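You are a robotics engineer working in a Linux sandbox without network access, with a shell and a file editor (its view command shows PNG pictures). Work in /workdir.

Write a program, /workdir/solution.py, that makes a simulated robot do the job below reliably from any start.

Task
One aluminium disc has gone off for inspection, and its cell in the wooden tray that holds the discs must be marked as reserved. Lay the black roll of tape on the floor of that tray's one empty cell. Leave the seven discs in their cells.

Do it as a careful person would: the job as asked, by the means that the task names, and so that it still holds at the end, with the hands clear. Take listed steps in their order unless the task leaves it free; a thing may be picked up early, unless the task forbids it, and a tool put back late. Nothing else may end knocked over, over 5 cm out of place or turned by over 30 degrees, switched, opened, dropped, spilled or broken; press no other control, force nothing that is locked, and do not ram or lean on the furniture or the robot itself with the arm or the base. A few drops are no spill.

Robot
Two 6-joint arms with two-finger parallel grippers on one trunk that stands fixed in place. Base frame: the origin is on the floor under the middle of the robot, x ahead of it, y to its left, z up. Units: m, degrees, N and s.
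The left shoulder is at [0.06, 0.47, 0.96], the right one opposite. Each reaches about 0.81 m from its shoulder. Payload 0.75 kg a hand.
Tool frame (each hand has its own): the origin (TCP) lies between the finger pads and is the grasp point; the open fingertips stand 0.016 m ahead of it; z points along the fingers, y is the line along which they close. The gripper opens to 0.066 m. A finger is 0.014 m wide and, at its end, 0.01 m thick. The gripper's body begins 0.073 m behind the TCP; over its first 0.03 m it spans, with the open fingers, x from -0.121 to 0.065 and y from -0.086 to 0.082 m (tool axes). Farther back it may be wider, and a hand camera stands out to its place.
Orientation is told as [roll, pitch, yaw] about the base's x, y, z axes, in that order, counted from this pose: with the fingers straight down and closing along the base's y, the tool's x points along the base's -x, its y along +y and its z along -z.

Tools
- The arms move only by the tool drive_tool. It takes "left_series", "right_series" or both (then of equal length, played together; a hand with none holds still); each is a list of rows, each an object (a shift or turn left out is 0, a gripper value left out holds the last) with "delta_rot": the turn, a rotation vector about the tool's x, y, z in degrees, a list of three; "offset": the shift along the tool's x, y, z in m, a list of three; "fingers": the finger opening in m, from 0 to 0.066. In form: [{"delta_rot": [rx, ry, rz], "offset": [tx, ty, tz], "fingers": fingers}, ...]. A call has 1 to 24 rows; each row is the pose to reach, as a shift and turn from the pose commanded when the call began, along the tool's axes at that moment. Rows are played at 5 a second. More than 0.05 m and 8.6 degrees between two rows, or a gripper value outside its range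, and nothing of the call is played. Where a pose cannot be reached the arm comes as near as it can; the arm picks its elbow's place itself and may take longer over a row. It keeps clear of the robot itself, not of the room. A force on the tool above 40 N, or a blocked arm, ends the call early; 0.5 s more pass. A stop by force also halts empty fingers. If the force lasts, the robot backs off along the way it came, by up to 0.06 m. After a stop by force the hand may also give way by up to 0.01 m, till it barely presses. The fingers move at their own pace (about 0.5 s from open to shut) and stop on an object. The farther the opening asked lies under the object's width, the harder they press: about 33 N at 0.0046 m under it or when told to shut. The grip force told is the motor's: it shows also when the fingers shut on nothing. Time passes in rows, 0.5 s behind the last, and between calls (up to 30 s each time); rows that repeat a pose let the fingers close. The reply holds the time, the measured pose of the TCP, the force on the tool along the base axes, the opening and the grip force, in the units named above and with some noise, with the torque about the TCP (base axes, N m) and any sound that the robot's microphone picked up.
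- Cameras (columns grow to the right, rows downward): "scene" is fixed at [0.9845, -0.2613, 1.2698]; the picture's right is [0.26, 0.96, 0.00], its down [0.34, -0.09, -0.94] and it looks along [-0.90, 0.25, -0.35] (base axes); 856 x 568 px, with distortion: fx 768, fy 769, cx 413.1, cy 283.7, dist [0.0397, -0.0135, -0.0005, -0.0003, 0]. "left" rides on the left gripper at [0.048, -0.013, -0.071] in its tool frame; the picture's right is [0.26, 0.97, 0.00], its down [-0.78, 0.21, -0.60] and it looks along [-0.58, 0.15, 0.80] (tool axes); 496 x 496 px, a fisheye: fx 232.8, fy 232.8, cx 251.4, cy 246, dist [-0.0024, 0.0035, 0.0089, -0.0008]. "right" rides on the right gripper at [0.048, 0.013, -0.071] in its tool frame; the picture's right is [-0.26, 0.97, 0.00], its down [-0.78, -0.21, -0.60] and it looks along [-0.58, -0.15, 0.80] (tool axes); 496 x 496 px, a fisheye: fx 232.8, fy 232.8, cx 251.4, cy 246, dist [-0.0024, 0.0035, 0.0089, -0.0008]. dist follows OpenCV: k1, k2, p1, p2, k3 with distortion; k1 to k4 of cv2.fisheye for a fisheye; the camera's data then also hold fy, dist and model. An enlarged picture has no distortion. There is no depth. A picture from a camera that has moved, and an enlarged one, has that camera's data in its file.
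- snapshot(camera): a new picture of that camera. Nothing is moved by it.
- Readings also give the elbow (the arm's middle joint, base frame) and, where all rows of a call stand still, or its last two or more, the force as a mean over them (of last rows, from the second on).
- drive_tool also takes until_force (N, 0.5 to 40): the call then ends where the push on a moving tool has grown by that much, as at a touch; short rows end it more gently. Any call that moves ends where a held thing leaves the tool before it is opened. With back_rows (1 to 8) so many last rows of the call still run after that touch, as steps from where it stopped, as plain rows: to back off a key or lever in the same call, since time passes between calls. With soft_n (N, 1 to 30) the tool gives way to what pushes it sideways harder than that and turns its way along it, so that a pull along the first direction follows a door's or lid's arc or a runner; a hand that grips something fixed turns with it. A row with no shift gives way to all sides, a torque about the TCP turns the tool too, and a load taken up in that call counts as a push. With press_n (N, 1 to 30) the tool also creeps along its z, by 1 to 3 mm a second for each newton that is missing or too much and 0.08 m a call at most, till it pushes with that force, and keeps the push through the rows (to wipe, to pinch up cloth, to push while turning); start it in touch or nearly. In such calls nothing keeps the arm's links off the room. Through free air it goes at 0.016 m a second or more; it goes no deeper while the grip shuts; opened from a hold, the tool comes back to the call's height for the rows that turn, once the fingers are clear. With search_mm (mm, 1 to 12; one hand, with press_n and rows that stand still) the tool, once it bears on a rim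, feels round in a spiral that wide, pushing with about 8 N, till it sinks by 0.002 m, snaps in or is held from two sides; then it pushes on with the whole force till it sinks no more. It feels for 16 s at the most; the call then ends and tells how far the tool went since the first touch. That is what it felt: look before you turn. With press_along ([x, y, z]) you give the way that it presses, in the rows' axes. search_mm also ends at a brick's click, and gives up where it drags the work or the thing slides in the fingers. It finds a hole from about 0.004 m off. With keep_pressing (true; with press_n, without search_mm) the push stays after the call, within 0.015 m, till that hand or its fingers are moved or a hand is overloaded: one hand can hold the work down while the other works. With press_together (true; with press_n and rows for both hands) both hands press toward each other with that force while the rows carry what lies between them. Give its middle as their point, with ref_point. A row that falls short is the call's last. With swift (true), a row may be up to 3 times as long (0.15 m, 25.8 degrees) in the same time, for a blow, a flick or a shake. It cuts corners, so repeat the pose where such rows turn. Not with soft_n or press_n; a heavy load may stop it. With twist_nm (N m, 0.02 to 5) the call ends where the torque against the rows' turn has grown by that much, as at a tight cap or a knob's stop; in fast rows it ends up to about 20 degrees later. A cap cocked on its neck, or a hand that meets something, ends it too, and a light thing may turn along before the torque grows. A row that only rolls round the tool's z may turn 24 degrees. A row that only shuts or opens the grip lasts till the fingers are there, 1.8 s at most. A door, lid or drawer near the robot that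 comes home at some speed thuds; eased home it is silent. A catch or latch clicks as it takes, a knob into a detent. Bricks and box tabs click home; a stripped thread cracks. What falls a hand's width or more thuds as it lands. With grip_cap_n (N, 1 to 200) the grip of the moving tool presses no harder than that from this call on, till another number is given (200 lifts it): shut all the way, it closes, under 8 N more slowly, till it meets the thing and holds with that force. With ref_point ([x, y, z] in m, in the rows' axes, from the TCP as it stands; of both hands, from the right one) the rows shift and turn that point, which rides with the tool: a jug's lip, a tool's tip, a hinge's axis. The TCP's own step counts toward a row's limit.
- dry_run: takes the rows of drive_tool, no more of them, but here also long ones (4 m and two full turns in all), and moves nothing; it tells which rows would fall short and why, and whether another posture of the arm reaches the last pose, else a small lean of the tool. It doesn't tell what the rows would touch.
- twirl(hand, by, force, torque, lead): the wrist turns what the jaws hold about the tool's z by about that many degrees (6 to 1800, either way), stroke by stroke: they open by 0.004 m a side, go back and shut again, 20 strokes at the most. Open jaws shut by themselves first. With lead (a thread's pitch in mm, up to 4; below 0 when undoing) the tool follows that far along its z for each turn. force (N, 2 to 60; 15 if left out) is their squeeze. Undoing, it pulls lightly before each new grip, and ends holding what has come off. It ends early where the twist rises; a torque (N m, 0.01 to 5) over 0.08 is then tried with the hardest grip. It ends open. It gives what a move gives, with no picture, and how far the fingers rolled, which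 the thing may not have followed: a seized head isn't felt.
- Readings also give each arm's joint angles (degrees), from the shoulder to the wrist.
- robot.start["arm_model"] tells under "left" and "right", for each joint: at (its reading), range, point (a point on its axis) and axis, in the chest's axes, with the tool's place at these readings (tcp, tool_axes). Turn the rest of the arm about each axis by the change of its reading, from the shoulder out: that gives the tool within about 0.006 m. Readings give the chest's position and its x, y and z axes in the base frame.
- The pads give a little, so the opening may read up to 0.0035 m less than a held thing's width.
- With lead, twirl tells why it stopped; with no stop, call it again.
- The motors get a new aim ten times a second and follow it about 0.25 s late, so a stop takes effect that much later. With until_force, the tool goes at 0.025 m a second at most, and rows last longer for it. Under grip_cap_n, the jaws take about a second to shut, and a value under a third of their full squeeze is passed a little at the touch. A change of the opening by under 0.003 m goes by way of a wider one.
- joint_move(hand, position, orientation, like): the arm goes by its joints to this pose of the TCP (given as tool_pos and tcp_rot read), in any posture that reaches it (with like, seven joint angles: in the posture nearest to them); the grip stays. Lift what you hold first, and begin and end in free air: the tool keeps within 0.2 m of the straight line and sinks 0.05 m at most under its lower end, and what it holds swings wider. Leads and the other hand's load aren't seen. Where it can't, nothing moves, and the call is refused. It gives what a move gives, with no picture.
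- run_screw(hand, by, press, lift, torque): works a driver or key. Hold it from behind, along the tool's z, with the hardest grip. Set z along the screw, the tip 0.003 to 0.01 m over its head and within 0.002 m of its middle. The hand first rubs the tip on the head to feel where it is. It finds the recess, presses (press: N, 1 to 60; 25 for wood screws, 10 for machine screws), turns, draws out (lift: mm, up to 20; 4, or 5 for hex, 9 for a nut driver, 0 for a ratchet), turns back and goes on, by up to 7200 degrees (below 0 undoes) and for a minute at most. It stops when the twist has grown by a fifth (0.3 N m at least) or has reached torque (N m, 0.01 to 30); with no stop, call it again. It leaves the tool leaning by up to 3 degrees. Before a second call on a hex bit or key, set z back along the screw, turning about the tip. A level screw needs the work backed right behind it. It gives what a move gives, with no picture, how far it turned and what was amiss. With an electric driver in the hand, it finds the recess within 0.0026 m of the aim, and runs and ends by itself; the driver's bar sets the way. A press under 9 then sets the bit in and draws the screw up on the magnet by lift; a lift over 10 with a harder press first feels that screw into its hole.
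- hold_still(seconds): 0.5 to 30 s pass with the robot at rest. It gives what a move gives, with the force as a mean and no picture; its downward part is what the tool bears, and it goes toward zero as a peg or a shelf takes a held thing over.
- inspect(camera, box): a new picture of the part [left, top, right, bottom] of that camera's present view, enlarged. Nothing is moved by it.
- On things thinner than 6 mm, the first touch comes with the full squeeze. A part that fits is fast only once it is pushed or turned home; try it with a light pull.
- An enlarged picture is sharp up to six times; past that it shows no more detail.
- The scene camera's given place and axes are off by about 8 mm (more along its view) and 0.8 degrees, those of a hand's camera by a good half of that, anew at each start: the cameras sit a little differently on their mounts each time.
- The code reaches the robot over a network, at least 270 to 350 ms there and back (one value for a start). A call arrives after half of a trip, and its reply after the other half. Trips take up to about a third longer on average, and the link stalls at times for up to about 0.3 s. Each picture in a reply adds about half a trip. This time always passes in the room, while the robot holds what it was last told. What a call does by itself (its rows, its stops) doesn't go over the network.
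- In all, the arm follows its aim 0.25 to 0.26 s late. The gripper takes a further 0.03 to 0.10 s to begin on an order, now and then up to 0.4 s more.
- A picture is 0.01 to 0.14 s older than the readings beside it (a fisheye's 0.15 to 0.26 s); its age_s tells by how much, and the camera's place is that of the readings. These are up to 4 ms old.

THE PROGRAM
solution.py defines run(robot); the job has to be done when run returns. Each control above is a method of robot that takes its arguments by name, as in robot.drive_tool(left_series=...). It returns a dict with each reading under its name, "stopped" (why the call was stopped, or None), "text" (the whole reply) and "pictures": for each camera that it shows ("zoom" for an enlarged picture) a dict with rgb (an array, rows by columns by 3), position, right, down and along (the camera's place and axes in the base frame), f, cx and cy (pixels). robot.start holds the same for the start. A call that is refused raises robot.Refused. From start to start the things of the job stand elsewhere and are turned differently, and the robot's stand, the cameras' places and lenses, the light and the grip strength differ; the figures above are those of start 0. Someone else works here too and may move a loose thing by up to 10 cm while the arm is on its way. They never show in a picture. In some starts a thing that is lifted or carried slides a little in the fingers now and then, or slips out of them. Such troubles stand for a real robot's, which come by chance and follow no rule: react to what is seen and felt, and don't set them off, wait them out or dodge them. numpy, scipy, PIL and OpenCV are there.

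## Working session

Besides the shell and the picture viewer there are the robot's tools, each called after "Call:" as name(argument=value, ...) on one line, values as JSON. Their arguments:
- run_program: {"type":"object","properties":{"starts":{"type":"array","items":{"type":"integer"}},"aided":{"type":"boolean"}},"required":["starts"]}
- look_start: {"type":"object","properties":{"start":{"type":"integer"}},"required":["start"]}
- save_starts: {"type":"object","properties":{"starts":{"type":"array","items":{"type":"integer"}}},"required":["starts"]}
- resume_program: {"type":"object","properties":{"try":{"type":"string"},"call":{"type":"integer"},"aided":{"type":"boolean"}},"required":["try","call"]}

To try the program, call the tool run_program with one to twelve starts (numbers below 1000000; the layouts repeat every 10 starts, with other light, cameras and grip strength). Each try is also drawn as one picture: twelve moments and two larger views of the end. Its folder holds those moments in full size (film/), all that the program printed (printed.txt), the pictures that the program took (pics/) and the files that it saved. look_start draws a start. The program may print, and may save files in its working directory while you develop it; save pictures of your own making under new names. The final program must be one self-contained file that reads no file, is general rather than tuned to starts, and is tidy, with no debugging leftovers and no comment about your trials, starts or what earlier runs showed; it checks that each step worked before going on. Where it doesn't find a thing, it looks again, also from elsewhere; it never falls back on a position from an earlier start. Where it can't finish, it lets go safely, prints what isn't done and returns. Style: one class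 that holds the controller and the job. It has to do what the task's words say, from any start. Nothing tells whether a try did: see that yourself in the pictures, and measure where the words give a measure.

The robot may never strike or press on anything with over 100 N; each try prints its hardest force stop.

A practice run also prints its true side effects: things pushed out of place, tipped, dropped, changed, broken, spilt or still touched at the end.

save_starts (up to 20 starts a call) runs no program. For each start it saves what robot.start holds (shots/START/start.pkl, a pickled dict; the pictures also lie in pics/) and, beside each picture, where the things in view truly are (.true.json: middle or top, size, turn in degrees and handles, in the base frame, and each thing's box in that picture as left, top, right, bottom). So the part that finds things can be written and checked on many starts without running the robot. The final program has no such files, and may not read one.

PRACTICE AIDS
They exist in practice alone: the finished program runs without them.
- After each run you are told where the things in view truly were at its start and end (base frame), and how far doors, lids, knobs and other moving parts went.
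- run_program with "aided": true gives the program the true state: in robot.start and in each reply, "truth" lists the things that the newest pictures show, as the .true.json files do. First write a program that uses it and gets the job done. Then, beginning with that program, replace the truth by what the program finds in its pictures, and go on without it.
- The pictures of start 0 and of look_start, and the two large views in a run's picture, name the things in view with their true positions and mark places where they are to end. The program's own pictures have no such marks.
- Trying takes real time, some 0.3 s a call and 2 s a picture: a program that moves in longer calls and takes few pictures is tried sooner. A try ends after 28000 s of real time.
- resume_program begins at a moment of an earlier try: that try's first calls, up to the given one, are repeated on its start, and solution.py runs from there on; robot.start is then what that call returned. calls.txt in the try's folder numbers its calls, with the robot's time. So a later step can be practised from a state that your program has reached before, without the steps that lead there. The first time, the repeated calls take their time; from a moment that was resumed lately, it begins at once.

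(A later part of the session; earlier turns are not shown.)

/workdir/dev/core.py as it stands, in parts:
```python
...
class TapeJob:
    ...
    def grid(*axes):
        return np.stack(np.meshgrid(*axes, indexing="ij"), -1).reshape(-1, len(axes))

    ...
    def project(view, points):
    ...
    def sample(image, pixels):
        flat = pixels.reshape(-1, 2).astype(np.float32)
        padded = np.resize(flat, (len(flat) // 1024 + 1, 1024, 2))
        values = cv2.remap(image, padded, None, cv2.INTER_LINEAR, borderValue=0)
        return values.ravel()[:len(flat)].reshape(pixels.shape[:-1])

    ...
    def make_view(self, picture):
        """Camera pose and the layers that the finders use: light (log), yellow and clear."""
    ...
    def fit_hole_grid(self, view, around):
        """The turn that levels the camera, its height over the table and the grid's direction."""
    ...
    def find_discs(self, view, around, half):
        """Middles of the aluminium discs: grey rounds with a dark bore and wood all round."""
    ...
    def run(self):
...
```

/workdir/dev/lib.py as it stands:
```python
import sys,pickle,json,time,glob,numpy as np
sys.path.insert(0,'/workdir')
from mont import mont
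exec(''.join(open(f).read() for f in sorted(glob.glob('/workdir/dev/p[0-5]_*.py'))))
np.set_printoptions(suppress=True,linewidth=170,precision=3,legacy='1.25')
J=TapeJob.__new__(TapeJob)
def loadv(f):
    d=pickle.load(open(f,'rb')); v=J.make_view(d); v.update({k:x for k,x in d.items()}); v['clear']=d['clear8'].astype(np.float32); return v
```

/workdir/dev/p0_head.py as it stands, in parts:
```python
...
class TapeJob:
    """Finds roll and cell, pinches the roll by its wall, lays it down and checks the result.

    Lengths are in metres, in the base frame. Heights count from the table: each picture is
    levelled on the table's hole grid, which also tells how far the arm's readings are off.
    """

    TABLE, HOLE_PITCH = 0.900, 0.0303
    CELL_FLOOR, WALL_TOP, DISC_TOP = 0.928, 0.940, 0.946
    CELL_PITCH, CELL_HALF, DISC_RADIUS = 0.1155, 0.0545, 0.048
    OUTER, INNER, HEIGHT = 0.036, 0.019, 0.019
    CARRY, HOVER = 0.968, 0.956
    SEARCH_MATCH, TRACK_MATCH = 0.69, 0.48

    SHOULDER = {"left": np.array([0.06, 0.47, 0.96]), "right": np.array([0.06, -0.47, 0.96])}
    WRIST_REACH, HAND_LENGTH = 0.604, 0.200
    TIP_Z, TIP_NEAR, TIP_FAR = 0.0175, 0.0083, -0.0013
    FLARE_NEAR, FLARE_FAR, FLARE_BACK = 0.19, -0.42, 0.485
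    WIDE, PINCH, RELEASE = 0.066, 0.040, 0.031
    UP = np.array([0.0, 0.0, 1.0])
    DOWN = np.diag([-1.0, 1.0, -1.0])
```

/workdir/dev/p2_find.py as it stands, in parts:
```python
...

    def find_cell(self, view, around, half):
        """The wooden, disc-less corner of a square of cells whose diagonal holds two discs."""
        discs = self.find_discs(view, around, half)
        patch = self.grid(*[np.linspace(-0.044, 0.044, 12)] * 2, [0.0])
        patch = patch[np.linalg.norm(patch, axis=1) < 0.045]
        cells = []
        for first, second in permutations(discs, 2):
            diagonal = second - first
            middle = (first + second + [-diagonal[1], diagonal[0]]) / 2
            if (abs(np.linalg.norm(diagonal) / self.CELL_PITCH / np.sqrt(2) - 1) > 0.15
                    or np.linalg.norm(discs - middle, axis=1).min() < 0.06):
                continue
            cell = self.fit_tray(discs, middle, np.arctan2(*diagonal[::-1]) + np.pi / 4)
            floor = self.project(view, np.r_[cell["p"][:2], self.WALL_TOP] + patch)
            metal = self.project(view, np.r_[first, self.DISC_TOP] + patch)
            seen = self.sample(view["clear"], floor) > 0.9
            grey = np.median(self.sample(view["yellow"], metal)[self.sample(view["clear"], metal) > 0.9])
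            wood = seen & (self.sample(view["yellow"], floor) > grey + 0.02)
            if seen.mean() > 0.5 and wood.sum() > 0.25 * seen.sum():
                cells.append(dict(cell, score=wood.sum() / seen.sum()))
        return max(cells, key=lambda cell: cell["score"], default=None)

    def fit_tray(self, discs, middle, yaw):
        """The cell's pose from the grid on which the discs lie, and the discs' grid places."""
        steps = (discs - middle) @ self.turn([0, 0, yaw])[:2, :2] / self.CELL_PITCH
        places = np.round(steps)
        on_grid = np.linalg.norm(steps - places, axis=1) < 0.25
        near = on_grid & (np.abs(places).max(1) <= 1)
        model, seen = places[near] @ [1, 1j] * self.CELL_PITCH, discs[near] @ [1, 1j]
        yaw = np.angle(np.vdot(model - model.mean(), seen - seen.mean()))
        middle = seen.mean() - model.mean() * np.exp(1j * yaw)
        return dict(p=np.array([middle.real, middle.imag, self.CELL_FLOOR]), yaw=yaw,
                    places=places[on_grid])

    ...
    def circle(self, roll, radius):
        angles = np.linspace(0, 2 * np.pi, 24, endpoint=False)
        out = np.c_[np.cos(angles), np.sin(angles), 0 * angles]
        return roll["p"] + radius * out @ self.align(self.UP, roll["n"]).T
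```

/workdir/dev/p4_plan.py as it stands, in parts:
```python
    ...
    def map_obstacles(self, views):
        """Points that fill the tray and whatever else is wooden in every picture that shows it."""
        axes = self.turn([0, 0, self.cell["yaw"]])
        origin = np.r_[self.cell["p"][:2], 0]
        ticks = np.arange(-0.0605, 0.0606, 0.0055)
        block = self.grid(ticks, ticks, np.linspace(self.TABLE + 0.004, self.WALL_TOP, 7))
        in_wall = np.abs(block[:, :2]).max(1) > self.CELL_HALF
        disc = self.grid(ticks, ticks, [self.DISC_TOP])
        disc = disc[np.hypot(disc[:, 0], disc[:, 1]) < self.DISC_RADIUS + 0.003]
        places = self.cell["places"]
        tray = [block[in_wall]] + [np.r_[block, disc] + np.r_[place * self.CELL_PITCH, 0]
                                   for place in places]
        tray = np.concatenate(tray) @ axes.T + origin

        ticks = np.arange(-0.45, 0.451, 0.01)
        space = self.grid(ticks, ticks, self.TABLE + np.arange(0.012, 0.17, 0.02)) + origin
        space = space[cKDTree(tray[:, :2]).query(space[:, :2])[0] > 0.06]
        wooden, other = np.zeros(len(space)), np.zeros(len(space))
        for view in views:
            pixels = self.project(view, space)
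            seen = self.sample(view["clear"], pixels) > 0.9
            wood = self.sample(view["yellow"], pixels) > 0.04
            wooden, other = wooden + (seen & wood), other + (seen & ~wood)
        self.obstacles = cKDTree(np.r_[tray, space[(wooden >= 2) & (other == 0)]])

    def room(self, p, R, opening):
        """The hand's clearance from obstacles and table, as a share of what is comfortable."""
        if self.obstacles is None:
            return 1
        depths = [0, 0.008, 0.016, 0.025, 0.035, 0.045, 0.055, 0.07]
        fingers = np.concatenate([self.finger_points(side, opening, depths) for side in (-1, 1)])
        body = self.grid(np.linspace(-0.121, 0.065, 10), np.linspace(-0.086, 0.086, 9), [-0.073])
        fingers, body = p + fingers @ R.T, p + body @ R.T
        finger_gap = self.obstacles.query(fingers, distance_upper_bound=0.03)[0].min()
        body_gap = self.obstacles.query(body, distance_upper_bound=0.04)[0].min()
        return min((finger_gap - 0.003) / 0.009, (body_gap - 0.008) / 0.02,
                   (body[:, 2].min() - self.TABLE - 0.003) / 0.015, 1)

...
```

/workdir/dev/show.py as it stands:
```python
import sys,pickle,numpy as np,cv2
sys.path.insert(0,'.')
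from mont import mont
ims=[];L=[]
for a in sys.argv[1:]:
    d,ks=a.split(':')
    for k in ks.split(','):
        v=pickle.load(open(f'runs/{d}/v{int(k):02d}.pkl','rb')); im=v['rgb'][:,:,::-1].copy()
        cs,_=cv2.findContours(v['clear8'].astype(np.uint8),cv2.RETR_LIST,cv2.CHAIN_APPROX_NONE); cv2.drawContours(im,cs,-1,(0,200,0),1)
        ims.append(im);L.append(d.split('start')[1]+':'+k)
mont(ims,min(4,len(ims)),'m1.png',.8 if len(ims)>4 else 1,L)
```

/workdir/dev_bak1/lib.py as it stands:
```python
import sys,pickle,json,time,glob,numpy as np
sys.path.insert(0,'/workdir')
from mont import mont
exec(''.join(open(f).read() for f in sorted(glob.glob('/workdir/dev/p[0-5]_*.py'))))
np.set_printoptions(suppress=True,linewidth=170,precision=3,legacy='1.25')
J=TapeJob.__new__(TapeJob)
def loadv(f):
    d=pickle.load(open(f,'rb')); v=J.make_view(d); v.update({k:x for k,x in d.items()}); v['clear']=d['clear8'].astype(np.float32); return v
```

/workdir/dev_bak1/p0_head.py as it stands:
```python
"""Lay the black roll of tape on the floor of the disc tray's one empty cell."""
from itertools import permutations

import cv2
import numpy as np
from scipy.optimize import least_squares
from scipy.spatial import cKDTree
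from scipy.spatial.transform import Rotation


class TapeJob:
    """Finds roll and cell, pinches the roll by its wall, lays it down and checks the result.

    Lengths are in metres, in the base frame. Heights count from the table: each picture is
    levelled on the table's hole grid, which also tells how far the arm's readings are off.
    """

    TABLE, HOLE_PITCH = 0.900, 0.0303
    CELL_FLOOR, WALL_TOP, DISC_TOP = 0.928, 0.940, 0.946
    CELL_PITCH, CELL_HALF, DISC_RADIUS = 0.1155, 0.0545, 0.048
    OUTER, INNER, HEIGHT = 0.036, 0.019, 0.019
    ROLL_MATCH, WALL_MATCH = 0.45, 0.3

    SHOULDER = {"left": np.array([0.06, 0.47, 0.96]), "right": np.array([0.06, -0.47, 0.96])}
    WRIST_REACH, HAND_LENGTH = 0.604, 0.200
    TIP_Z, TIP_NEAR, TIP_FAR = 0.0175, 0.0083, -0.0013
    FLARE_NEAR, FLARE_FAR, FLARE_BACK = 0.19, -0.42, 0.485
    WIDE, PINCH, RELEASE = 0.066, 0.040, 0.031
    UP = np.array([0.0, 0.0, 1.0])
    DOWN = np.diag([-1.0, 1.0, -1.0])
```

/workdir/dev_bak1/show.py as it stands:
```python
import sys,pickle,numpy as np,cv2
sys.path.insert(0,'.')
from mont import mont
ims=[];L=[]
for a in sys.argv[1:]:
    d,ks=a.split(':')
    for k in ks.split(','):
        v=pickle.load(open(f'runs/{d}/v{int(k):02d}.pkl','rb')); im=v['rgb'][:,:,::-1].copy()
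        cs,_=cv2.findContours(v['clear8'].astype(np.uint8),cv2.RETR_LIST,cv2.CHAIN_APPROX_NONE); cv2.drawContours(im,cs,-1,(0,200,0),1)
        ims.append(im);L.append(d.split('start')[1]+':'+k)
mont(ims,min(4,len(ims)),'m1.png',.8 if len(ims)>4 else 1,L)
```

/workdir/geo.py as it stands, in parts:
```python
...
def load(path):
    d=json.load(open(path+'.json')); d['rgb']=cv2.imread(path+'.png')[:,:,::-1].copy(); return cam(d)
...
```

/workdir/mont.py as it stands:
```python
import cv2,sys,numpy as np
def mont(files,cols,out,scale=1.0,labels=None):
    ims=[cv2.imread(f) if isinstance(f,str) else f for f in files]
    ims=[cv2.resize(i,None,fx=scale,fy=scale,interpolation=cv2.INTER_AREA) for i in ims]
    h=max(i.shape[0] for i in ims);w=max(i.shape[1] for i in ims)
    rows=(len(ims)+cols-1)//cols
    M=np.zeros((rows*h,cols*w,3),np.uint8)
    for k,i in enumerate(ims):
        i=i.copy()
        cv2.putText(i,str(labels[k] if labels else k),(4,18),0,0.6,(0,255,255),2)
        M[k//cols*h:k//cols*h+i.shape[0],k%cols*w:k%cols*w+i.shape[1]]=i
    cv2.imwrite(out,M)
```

View /workdir/m1.png

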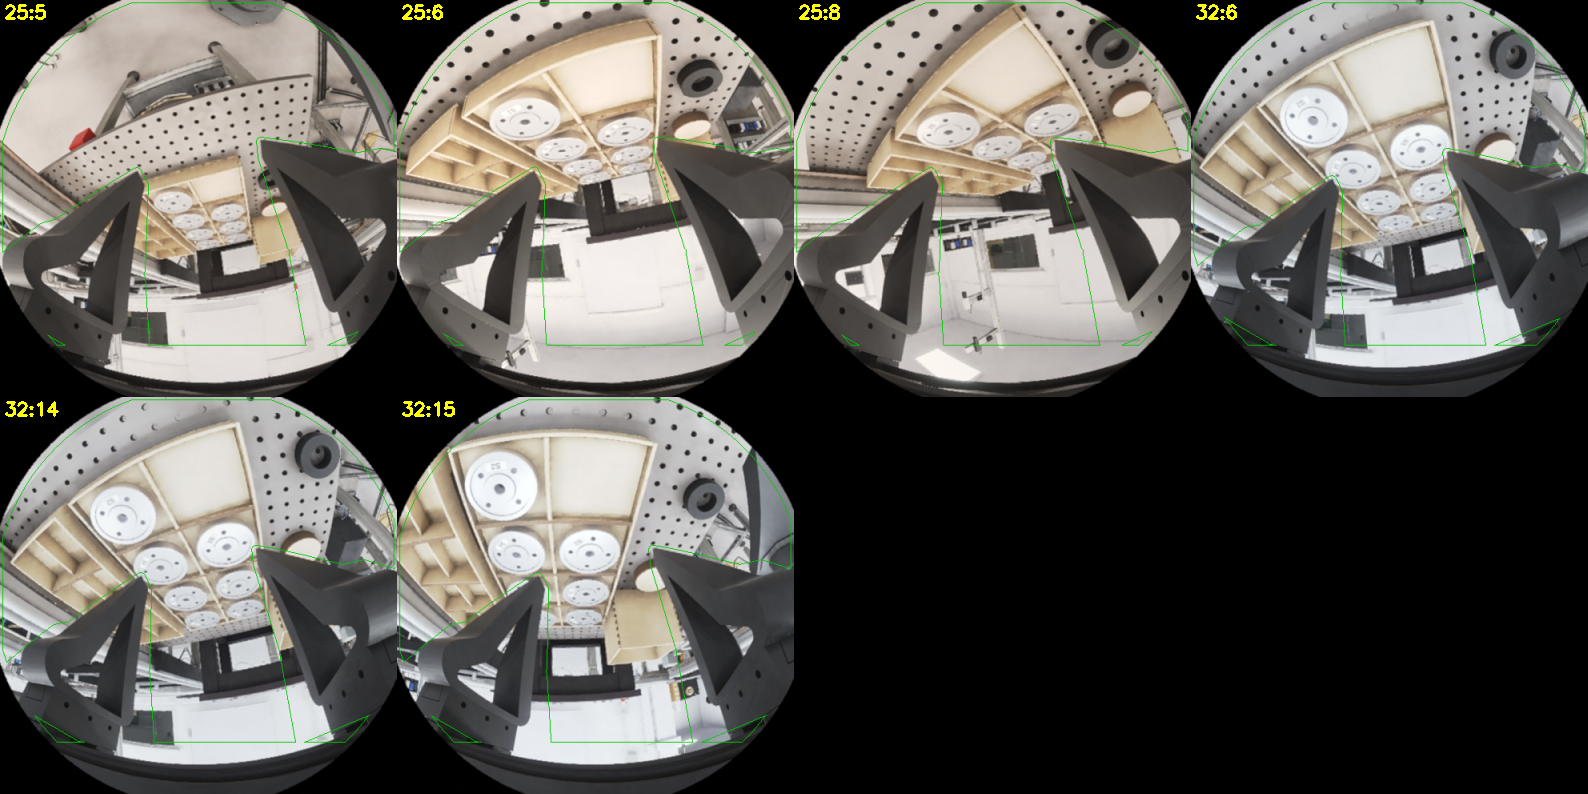

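```bash
cd /workdir && cat > dev/t_wood.py <<'EOF'
from lib import *
from multiprocessing import Pool
patch = J.grid(*[np.linspace(-0.044, 0.044, 12)] * 2, [0.0]); patch = patch[np.linalg.norm(patch, axis=1) < 0.045]
def one(f):
    v=loadv(f)
    if 'lens' not in v or v['opening']<.06 or not v['cell']: return
    c=np.array(v['truth']['disc tray cell 1']['top'])
    if np.linalg.norm((v['p']-c)[:2])>.2: return
    discs=J.find_discs(v,c,.4)
    if len(discs)<2: return f,len(discs)
    def vals(p,z):
        px=J.project(v,np.r_[p[:2],z]+patch); s=J.sample(v['clear'],px)>.9
        return J.sample(v['yellow'],px)[s],J.sample(v['light'],px)[s]
    greys=np.array([np.median(vals(d,J.DISC_TOP)[0]) for d in discs]); g=np.median(greys)
    y,l=vals(c,J.WALL_TOP)
    if len(y)<50: return
    dd=[np.percentile(vals(d,J.WALL_TOP)[0],75)-g for d in discs if len(vals(d,J.WALL_TOP)[0])>60]
    t=np.array(v['truth']['insulating tape roll']['centre'])
    return f[5:-4],len(discs),'roll' if np.linalg.norm((t-c)[:2])<.05 else '    ',round(float(np.percentile(y,75)-g),3),round(float(np.median(y)-g),3),'bright',round(float(np.exp(np.median(l))-8)),'disc',round(float(max(dd,default=0)),3),'greyspread',round(float(np.ptp(greys)),3)
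with Pool(2) as P:
    R=[o for o in P.imap(one,sys.argv[1:]) if o]
print([r for r in R if len(r)==2]); R=[r for r in R if len(r)>2]
print(len(R))
for r in sorted(R,key=lambda r:r[3])[:25]: print(*r)
print()
for r in sorted(R,key=lambda r:-r[8])[:12]: print(*r)
EOF
time OMP_NUM_THREADS=1 python3 dev/t_wood.py runs/01[0-2]_*/v*.pkl runs/009_*/v*.pkl runs/008_start1[04679]/v*.pkl
```

```text
[('runs/011_start39/v09.pkl', 1)]
171
011_start30/v01 6      0.001 0.0 bright 255 disc 0.0 greyspread 0.002
011_start30/v04 4      0.004 0.0 bright 255 disc 0.001 greyspread 0.005
010_start29/v04 6      0.005 0.001 bright 255 disc 0.0 greyspread 0.0
011_start30/v00 7      0.005 0.001 bright 255 disc 0.0 greyspread 0.003
011_start30/v13 6 roll 0.01 0.001 bright 254 disc 0.001 greyspread 0.001
012_start32/v09 4      0.019 0.018 bright 239 disc 0.006 greyspread 0.007
012_start25/v06 5      0.02 0.019 bright 236 disc 0.002 greyspread 0.001
012_start25/v08 4      0.02 0.019 bright 220 disc 0.002 greyspread 0.001
012_start25/v09 5      0.02 0.018 bright 227 disc 0.002 greyspread 0.001
012_start32/v11 3      0.02 0.019 bright 221 disc 0.003 greyspread 0.001
012_start32/v19 6      0.02 0.02 bright 232 disc 0.006 greyspread 0.004
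011_start30/v03 7      0.021 0.016 bright 252 disc 0.001 greyspread 0.005
012_start25/v07 5      0.021 0.018 bright 230 disc 0.004 greyspread 0.003
012_start25/v10 4      0.021 0.019 bright 217 disc 0.002 greyspread 0.001
012_start25/v12 3      0.021 0.019 bright 239 disc 0.002 greyspread 0.001
012_start32/v06 6      0.021 0.02 bright 225 disc 0.003 greyspread 0.005
012_start32/v07 6      0.021 0.02 bright 227 disc 0.004 greyspread 0.005
012_start32/v08 5      0.021 0.02 bright 214 disc 0.002 greyspread 0.006
012_start32/v12 7      0.021 0.021 bright 219 disc 0.006 greyspread 0.008
012_start32/v14 5      0.021 0.02 bright 225 disc 0.003 greyspread 0.001
012_start32/v15 5      0.021 0.02 bright 231 disc 0.002 greyspread 0.004
012_start32/v16 3      0.021 0.019 bright 245 disc 0.008 greyspread 0.007
012_start32/v20 2      0.021 0.019 bright 206 disc 0.003 greyspread 0.0
012_start32/v25 6      0.021 0.02 bright 221 disc 0.003 greyspread 0.005
012_start32/v26 4      0.021 0.02 bright 205 disc 0.005 greyspread 0.001

011_start28/v10 8 roll 0.048 0.04 bright 214 disc 0.047 greyspread 0.047
010_start26/v07 7 roll 0.079 0.039 bright 101 disc 0.034 greyspread 0.032
010_start26/v06 7 roll 0.079 0.04 bright 98 disc 0.019 greyspread 0.027
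010_start26/v00 7      0.065 0.062 bright 209 disc 0.018 greyspread 0.027
008_start16/v04 6      0.038 0.034 bright 247 disc 0.016 greyspread 0.009
008_start16/v10 6 roll 0.07 0.039 bright 132 disc 0.016 greyspread 0.019
012_start37/v13 7      0.052 0.049 bright 214 disc 0.015 greyspread 0.022
008_start16/v11 5 roll 0.068 0.038 bright 126 disc 0.015 greyspread 0.016
012_start37/v05 7      0.049 0.047 bright 226 disc 0.014 greyspread 0.023
012_start37/v06 6      0.049 0.047 bright 215 disc 0.013 greyspread 0.022
012_start37/v07 4      0.053 0.051 bright 211 disc 0.013 greyspread 0.016
012_start37/v19 7 roll 0.062 0.036 bright 100 disc 0.013 greyspread 0.021
real	0m38.878s
user	1m1.866s
sys	0m10.996s
```

```bash
cd /workdir && OMP_NUM_THREADS=1 python3 dev/show.py 011_start30:0,4,13 010_start29:4 011_start39:9,0 011_start28:10 010_start26:7; for d in runs/011_* runs/010_* runs/009_*; do echo $d $(grep "FIND cell fisheye" $d/log.txt | sed 's/FIND cell fisheye //; s/.*err., array(\(.*\)), .sc.,/\1/' | tr -d ' '); done
```

```text
runs/011_start22 [0.8,-3.1,0.]0.92,7) [0.7,-3.5,0.]0.9,7) None [0.9,-2.7,0.]0.93,5) [0.6,-3.3,0.]1.0,7)
runs/011_start23 [-0.2,0.,0.]1.0,7) [0.,-0.5,0.]1.0,7) [-0.8,-1.1,0.]0.83,7) [-0.6,-0.8,0.]0.59,7)
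runs/011_start28 [-3.2,0.9,0.]1.0,7) [-2.6,1.8,0.]1.0,7) [-3.5,1.6,0.]0.81,7) [-2.6,0.7,0.]0.53,7)
runs/011_start30 None None None [0.3,-3.1,0.]0.26,7) [-0.5,-2.8,0.]0.66,7) [0.7,-2.3,0.]0.72,7) [0.8,-2.6,0.]0.56,7)
runs/011_start36 [1.,-3.5,0.]1.0,5) [1.3,-3.5,0.]1.0,5) [0.8,-3.8,0.]0.49,5)
runs/011_start39 [0.3,2.6,0.]0.99,4) [0.5,-0.4,0.]1.0,6) [0.8,1.1,0.]0.8,5) [0.,-1.,0.]0.64,6)
runs/010_start20 [0.3,-2.3,0.]1.0,7) [0.7,-2.,0.]1.0,7) [0.3,-2.6,0.]0.64,7)
runs/010_start21 [0.6,-5.,0.]1.0,6) [0.5,-4.7,0.]0.56,6)
runs/010_start24 [-1.,-6.2,0.]1.0,6) [-0.1,-5.7,0.]1.0,7) [-1.1,-0.6,0.]1.0,7) [-0.5,0.1,0.]1.0,7) [-0.4,-0.3,0.]0.59,7)
runs/010_start26 [0.7,-4.1,0.]1.0,7) [1.,-4.2,0.]0.48,7)
runs/010_start27 [-3.5,1.4,0.]1.0,7) [-3.5,2.1,0.]1.0,7) [-3.5,2.2,0.]0.56,7)
runs/010_start29 [-0.1,-1.6,0.]0.45,6) None [-1.,-1.6,0.]0.26,6) [0.,-4.2,0.]0.55,6)
runs/009_start11 [0.4,-5.1,0.]1.0,7) [0.2,-5.3,0.]1.0,7) [0.2,-4.8,0.]0.57,7)
runs/009_start12 [0.5,-4.1,0.]1.0,7) [0.1,-3.9,0.]0.58,7)
runs/009_start13 [-2.1,-0.3,0.]1.0,6) [-1.2,-0.1,0.]0.57,7)
runs/009_start14 [-0.6,-5.8,0.]0.64,6) [-0.3,-5.9,0.]0.61,7)
runs/009_start15 [0.8,2.9,0.]1.0,7) [0.4,3.3,0.]1.0,7) [0.3,2.8,0.]0.55,7)
runs/009_start18 [-3.,0.4,0.]1.0,5) [-2.4,1.1,0.]0.9,6) [-3.2,1.1,0.]0.51,6)
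```

View /workdir/m1.png

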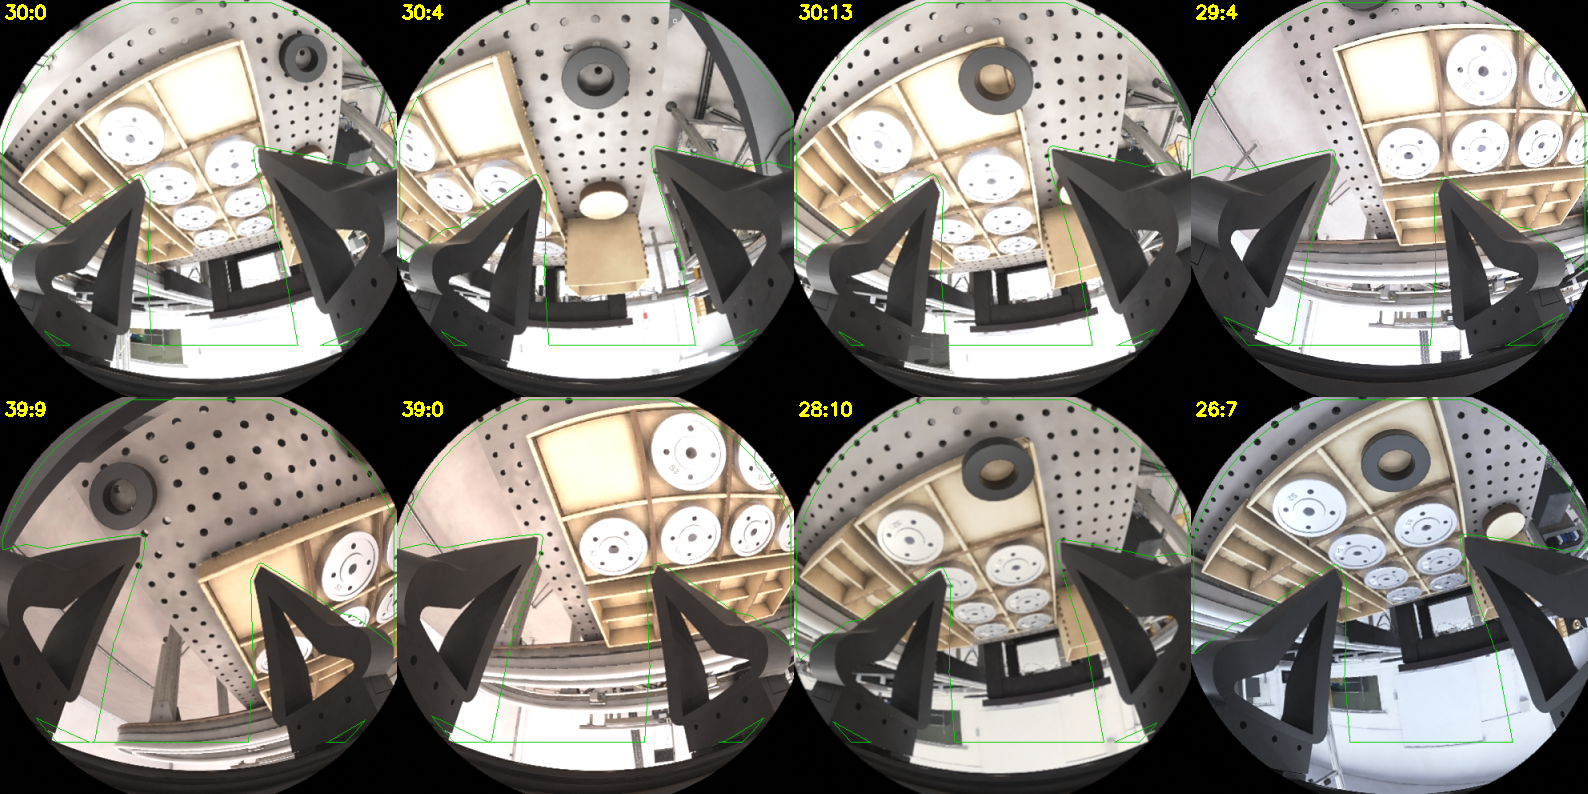

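```bash
cd /workdir && python3 - <<'EOF'
s=open('dev/p2_find.py').read()
a=s.index('    def find_cell'); b=s.index('    def fit_tray')
s=s[:a]+'''    def find_cell(self, view, around, half):
        """The wooden, disc-less corner of a square of cells whose diagonal holds two discs.

        Glare can bleach the wood; white counts as wood where no disc's dark bore is amid it.
        """
        discs = self.find_discs(view, around, half)
        patch = self.grid(*[np.linspace(-0.044, 0.044, 12)] * 2, [0.0])
        patch = patch[np.linalg.norm(patch, axis=1) < 0.045]
        central = np.linalg.norm(patch, axis=1) < 0.007

        def colours(middle, height):
            pixels = self.project(view, np.r_[middle[:2], height] + patch)
            clear, yellow, light = (self.sample(view[layer], pixels)
                                    for layer in ("clear", "yellow", "light"))
            return np.where(clear > 0.9, yellow, np.nan), light > self.GLARE

        cells = []
        for first, second in permutations(discs, 2):
            diagonal = second - first
            middle = (first + second + [-diagonal[1], diagonal[0]]) / 2
            if (abs(np.linalg.norm(diagonal) / self.CELL_PITCH / np.sqrt(2) - 1) > 0.15
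                    or np.linalg.norm(discs - middle, axis=1).min() < 0.06):
                continue
            cell = self.fit_tray(discs, middle, np.arctan2(*diagonal[::-1]) + np.pi / 4)
            grey = np.mean([np.nanmedian(colours(disc, self.DISC_TOP)[0]) for disc in (first, second)])
            yellow, white = colours(cell["p"], self.WALL_TOP)
            seen = np.isfinite(yellow)
            wood = (yellow > grey + 0.013) | (seen & white & white[central].all())
            if seen.mean() > 0.5 and wood.sum() > 0.3 * seen.sum():
                cells.append(dict(cell, score=wood.sum() / seen.sum()))
        return max(cells, key=lambda cell: cell["score"], default=None)

'''+s[b:]
open('dev/p2_find.py','w').write(s)
s=open('dev/p0_head.py').read()
s=s.replace('''    SEARCH_MATCH, TRACK_MATCH = 0.69, 0.48
''','''    SEARCH_MATCH, TRACK_MATCH = 0.69, 0.48
    GLARE = np.log(255)
''')
open('dev/p0_head.py','w').write(s)
EOF
cat > dev/t_cell.py <<'EOF'
from lib import *
from multiprocessing import Pool
def one(f):
    v=loadv(f)
    if 'lens' not in v or v['opening']<.06 or not v['cell']: return
    c=np.array(v['truth']['disc tray cell 1']['top'])
    near=np.linalg.norm((v['p']+v['R'][:,2]*.0-c)[:2])
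    r=J.find_cell(v,c,.4)
    # drop each disc in turn: no false cell may win or even appear
    D=J.find_discs(v,c,.4); false=0
    for k in range(len(D)):
        J.find_discs=lambda *a: np.r_[np.delete(D,k,0),[c[:2]]]
        try: q=J.find_cell(v,c,.4)
        except Exception as e: q=None
        if q: false=max(false,q['score'])
    del J.find_discs
    return f[5:-4],round(near,2),len(D),r and round(float(r['score']),2),r and round(np.linalg.norm(r['p']-c)*1000,1),round(float(false),2)
with Pool(2) as P:
    R=[o for o in P.imap(one,sys.argv[1:]) if o]
print(len(R),'found',sum(r[3] is not None for r in R))
print('missing',[r[:3] for r in R if r[3] is None and r[1]<.1])
F=[r for r in R if r[3]]
print('low',sorted(F,key=lambda r:r[3])[:8]); print('err',sorted(F,key=lambda r:-r[4])[:8]); print('false',sorted(R,key=lambda r:-r[5])[:8])
EOF
time OMP_NUM_THREADS=1 python3 dev/t_cell.py runs/01[0-2]_*/v*.pkl runs/009_*/v*.pkl runs/008_start1[04679]/v*.pkl 2>&1 | grep -v Warn
cat > dev/t_obs.py <<'EOF'
from lib import *
ims=[];L=[]
for f in sys.argv[1:]:
    d=pickle.load(open(f,'rb')); o=d['obs']; im=np.full((400,400,3),255,np.uint8); c=d['cell']['p']
    px=lambda p:(int(200-(p[1]-c[1])*440),int(200-(p[0]-c[0])*440))
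    for p in o[np.argsort(o[:,2])]:
        h=np.clip((p[2]-.9)/.16,0,1); cv2.circle(im,px(p),2,(int(255*(1-h)),120,int(255*h)),-1)
    cv2.circle(im,px(d['roll']['p']),16,(0,0,0),2)
    ims.append(im);L.append(f[5:-4])
mont(ims,4,'m1.png',1,L)
EOF
python3 dev/t_obs.py $(for s in 010_start20 010_start26 010_start24 010_start29 011_start30 011_start23 012_start25 012_start32 011_start39 010_start21 009_start15 011_start28; do ls runs/$s/plan*.pkl | head -1; done)
```

```text
205 found 158
missing [('011_start30/v02', 0.08, 4)]
low [('010_start26/v06', 0.11, 7, 0.51, 4.4, 0.0), ('011_start36/v12', 0.11, 5, 0.51, 3.4, 0.0), ('009_start18/v11', 0.1, 6, 0.51, 3.3, 0.0), ('010_start26/v07', 0.1, 7, 0.52, 4.9, 0.0), ('011_start36/v11', 0.12, 5, 0.52, 4.0, 0.0), ('012_start37/v20', 0.1, 5, 0.52, 3.0, 0.0), ('009_start18/v12', 0.09, 4, 0.52, 3.0, 0.0), ('008_start16/v10', 0.11, 6, 0.52, 4.7, 0.55)]
err [('012_start37/v09', 0.37, 4, 1.0, 13.0, 0.0), ('012_start37/v10', 0.2, 3, 1.0, 9.9, 0.0), ('012_start32/v10', 0.28, 4, 1.0, 9.3, 0.0), ('008_start17/v01', 0.2, 3, 1.0, 8.2, 0.0), ('008_start17/v11', 0.2, 3, 1.0, 8.1, 0.0), ('010_start27/v01', 0.2, 3, 1.0, 7.9, 0.0), ('010_start27/v05', 0.15, 6, 1.0, 7.9, 0.33), ('008_start17/v05', 0.2, 3, 1.0, 7.3, 0.0)]
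false [('011_start30/v13', 0.08, 6, 0.83, 3.3, 0.83), ('008_start16/v10', 0.11, 6, 0.52, 4.7, 0.55), ('010_start27/v05', 0.15, 6, 1.0, 7.9, 0.33), ('010_start20/v00', 0.08, 7, 1.0, 2.3, 0.0), ('010_start20/v01', 0.16, 4, 1.0, 1.9, 0.0), ('010_start20/v03', 0.09, 7, 1.0, 2.2, 0.0), ('010_start20/v04', 0.15, 4, None, None, 0.0), ('010_start20/v09', 0.09, 7, 0.84, 2.6, 0.0)]
real	1m10.601s
user	2m0.893s
sys	0m16.123s
```

View /workdir/m1.png

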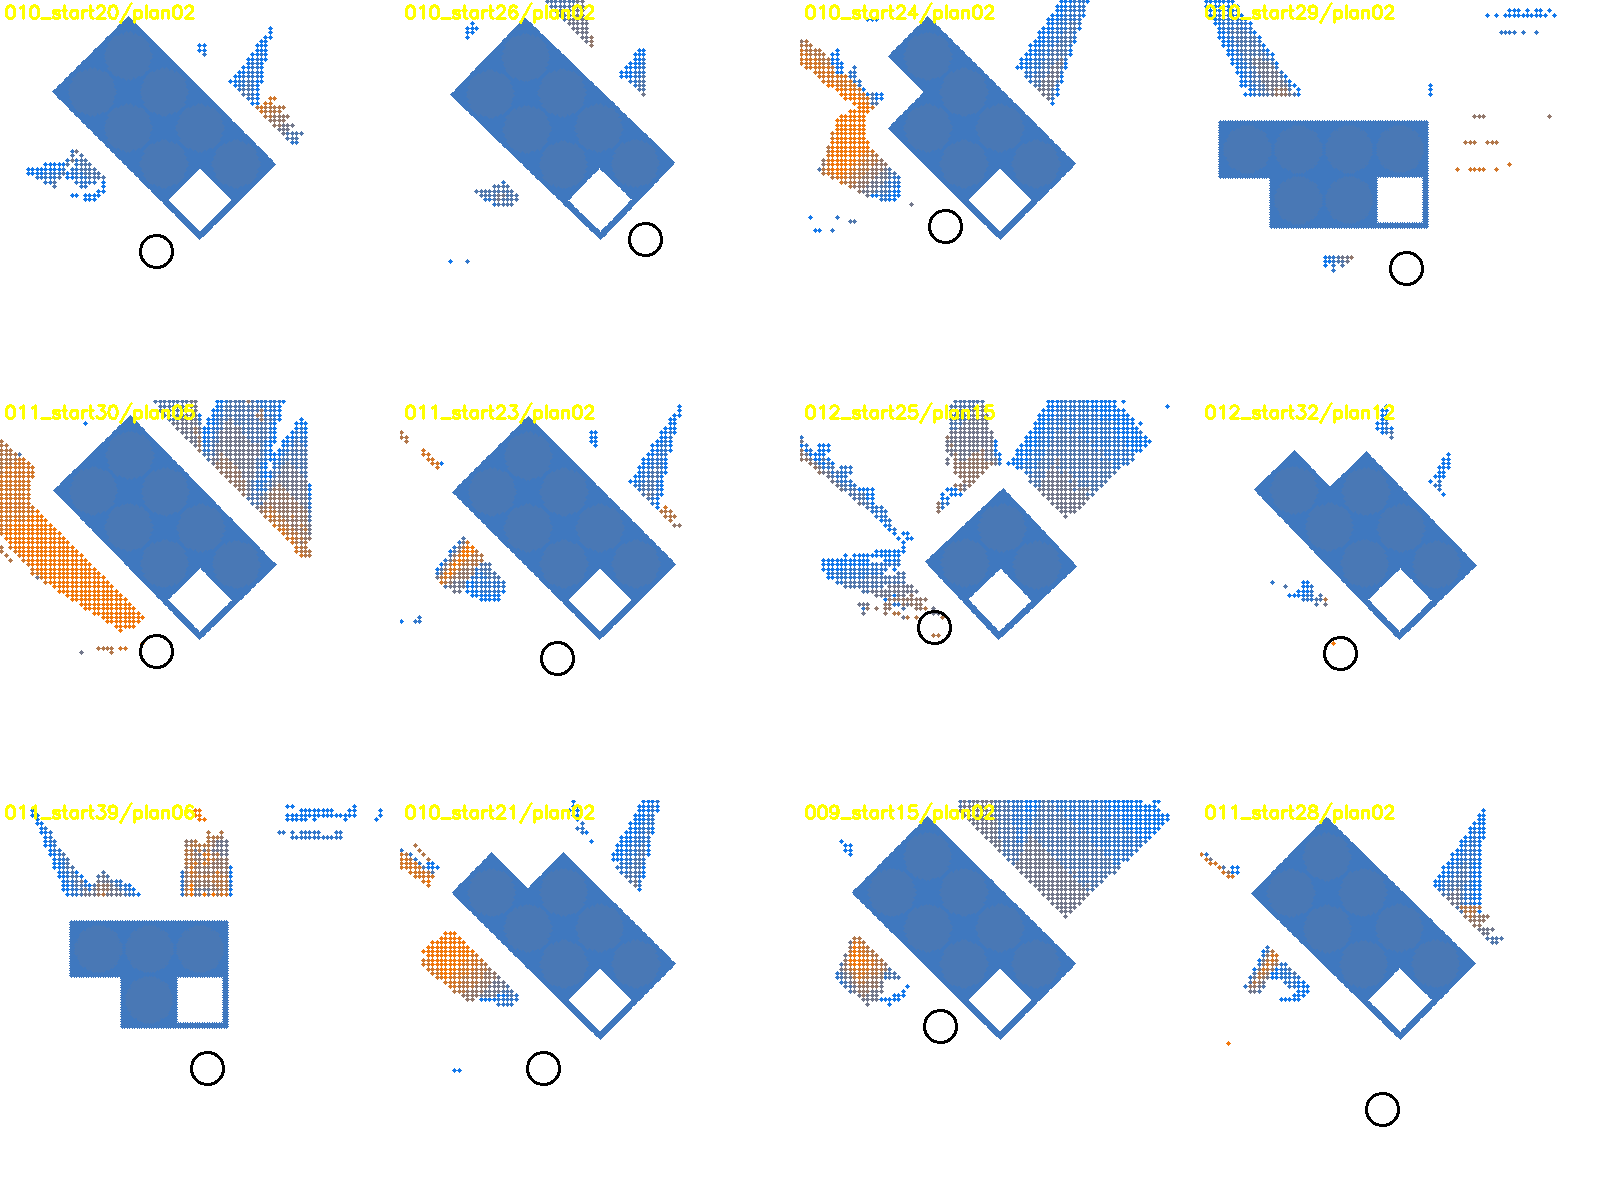

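```bash
cd /workdir && python3 - <<'EOF'
s=open('dev/p4_plan.py').read()
a=s.index('        ticks = np.arange(-0.45'); b=s.index('    def room')
s=s[:a]+'''        ticks, heights = np.arange(-0.45, 0.451, 0.01), self.TABLE + np.arange(0.008, 0.17, 0.015)
        space = (self.grid(ticks, ticks, heights) + origin).reshape(-1, len(heights), 3)
        space = space[cKDTree(tray[:, :2]).query(space[:, 0, :2])[0] > 0.03]
        wooden, empty = np.zeros(space.shape[:2]), np.zeros(space.shape[:2], bool)
        for view in views:
            pixels = self.project(view, space)
            clear, yellow, light = (self.sample(view[layer], pixels)
                                    for layer in ("clear", "yellow", "light"))
            wooden += (clear > 0.9) & (yellow > 0.04)
            empty |= (clear > 0.9) & (yellow < 0.015) & (light < self.GLARE)
        standing = (wooden >= 2) & ~np.logical_or.accumulate(empty, 1)
        standing &= wooden[:, :1] >= 1
        self.obstacles = cKDTree(np.r_[tray, space[standing]])

'''+s[b:]
s=s.replace('"""Points that fill the tray and whatever else is wooden in every picture that shows it."""','"""Points that fill the tray, and wooden things that stand on the table in all pictures."""')
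open('dev/p4_plan.py','w').write(s)
EOF
cat > dev/t_obs.py <<'EOF'
from lib import *
import re
ims=[];L=[]
for f in sys.argv[1:]:
    d=pickle.load(open(f,'rb')); n=int(f[-6:-4]); run=f[:f.rindex('/')]; st=int(run.split('start')[1])
    scene=J.make_view(pickle.load(open(f'shots/{st}/start.pkl','rb'))['pictures']['scene'])
    h=J.fit_hole_grid(scene,d['cell']['p']); scene.update(R=h['tilt']@scene['R'],p=np.r_[scene['p'][:2],J.TABLE+h['height']])
    J.cell=d['cell']; J.map_obstacles([scene]*('012' not in f)+[loadv(f'{run}/v{k:02d}.pkl') for k in (n-2,n-1)])
    o=J.obstacles.data; im=np.full((400,400,3),255,np.uint8); c=d['cell']['p']
    px=lambda p:(int(200-(p[1]-c[1])*440),int(200-(p[0]-c[0])*440))
    for p in o[np.argsort(o[:,2])]:
        h=np.clip((p[2]-.9)/.16,0,1); cv2.circle(im,px(p),2,(int(255*(1-h)),120,int(255*h)),-1)
    cv2.circle(im,px(d['roll']['p']),16,(0,0,0),2)
    for t in loadv(f'{run}/v{n-1:02d}.pkl')['truth'].values():
        if 'plywood' in t['name']: cv2.drawMarker(im,px(t['centre']),(0,160,0),0,14,2)
    ims.append(im);L.append(f[5:-4])
mont(ims,4,'m1.png',1,L)
EOF
OMP_NUM_THREADS=1 python3 dev/t_obs.py $(for s in 010_start20 010_start26 010_start24 010_start29 011_start30 011_start23 012_start25 012_start32 011_start39 010_start21 009_start15 011_start28; do ls runs/$s/plan*.pkl | head -1; done)
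```

```text
(no output)
```

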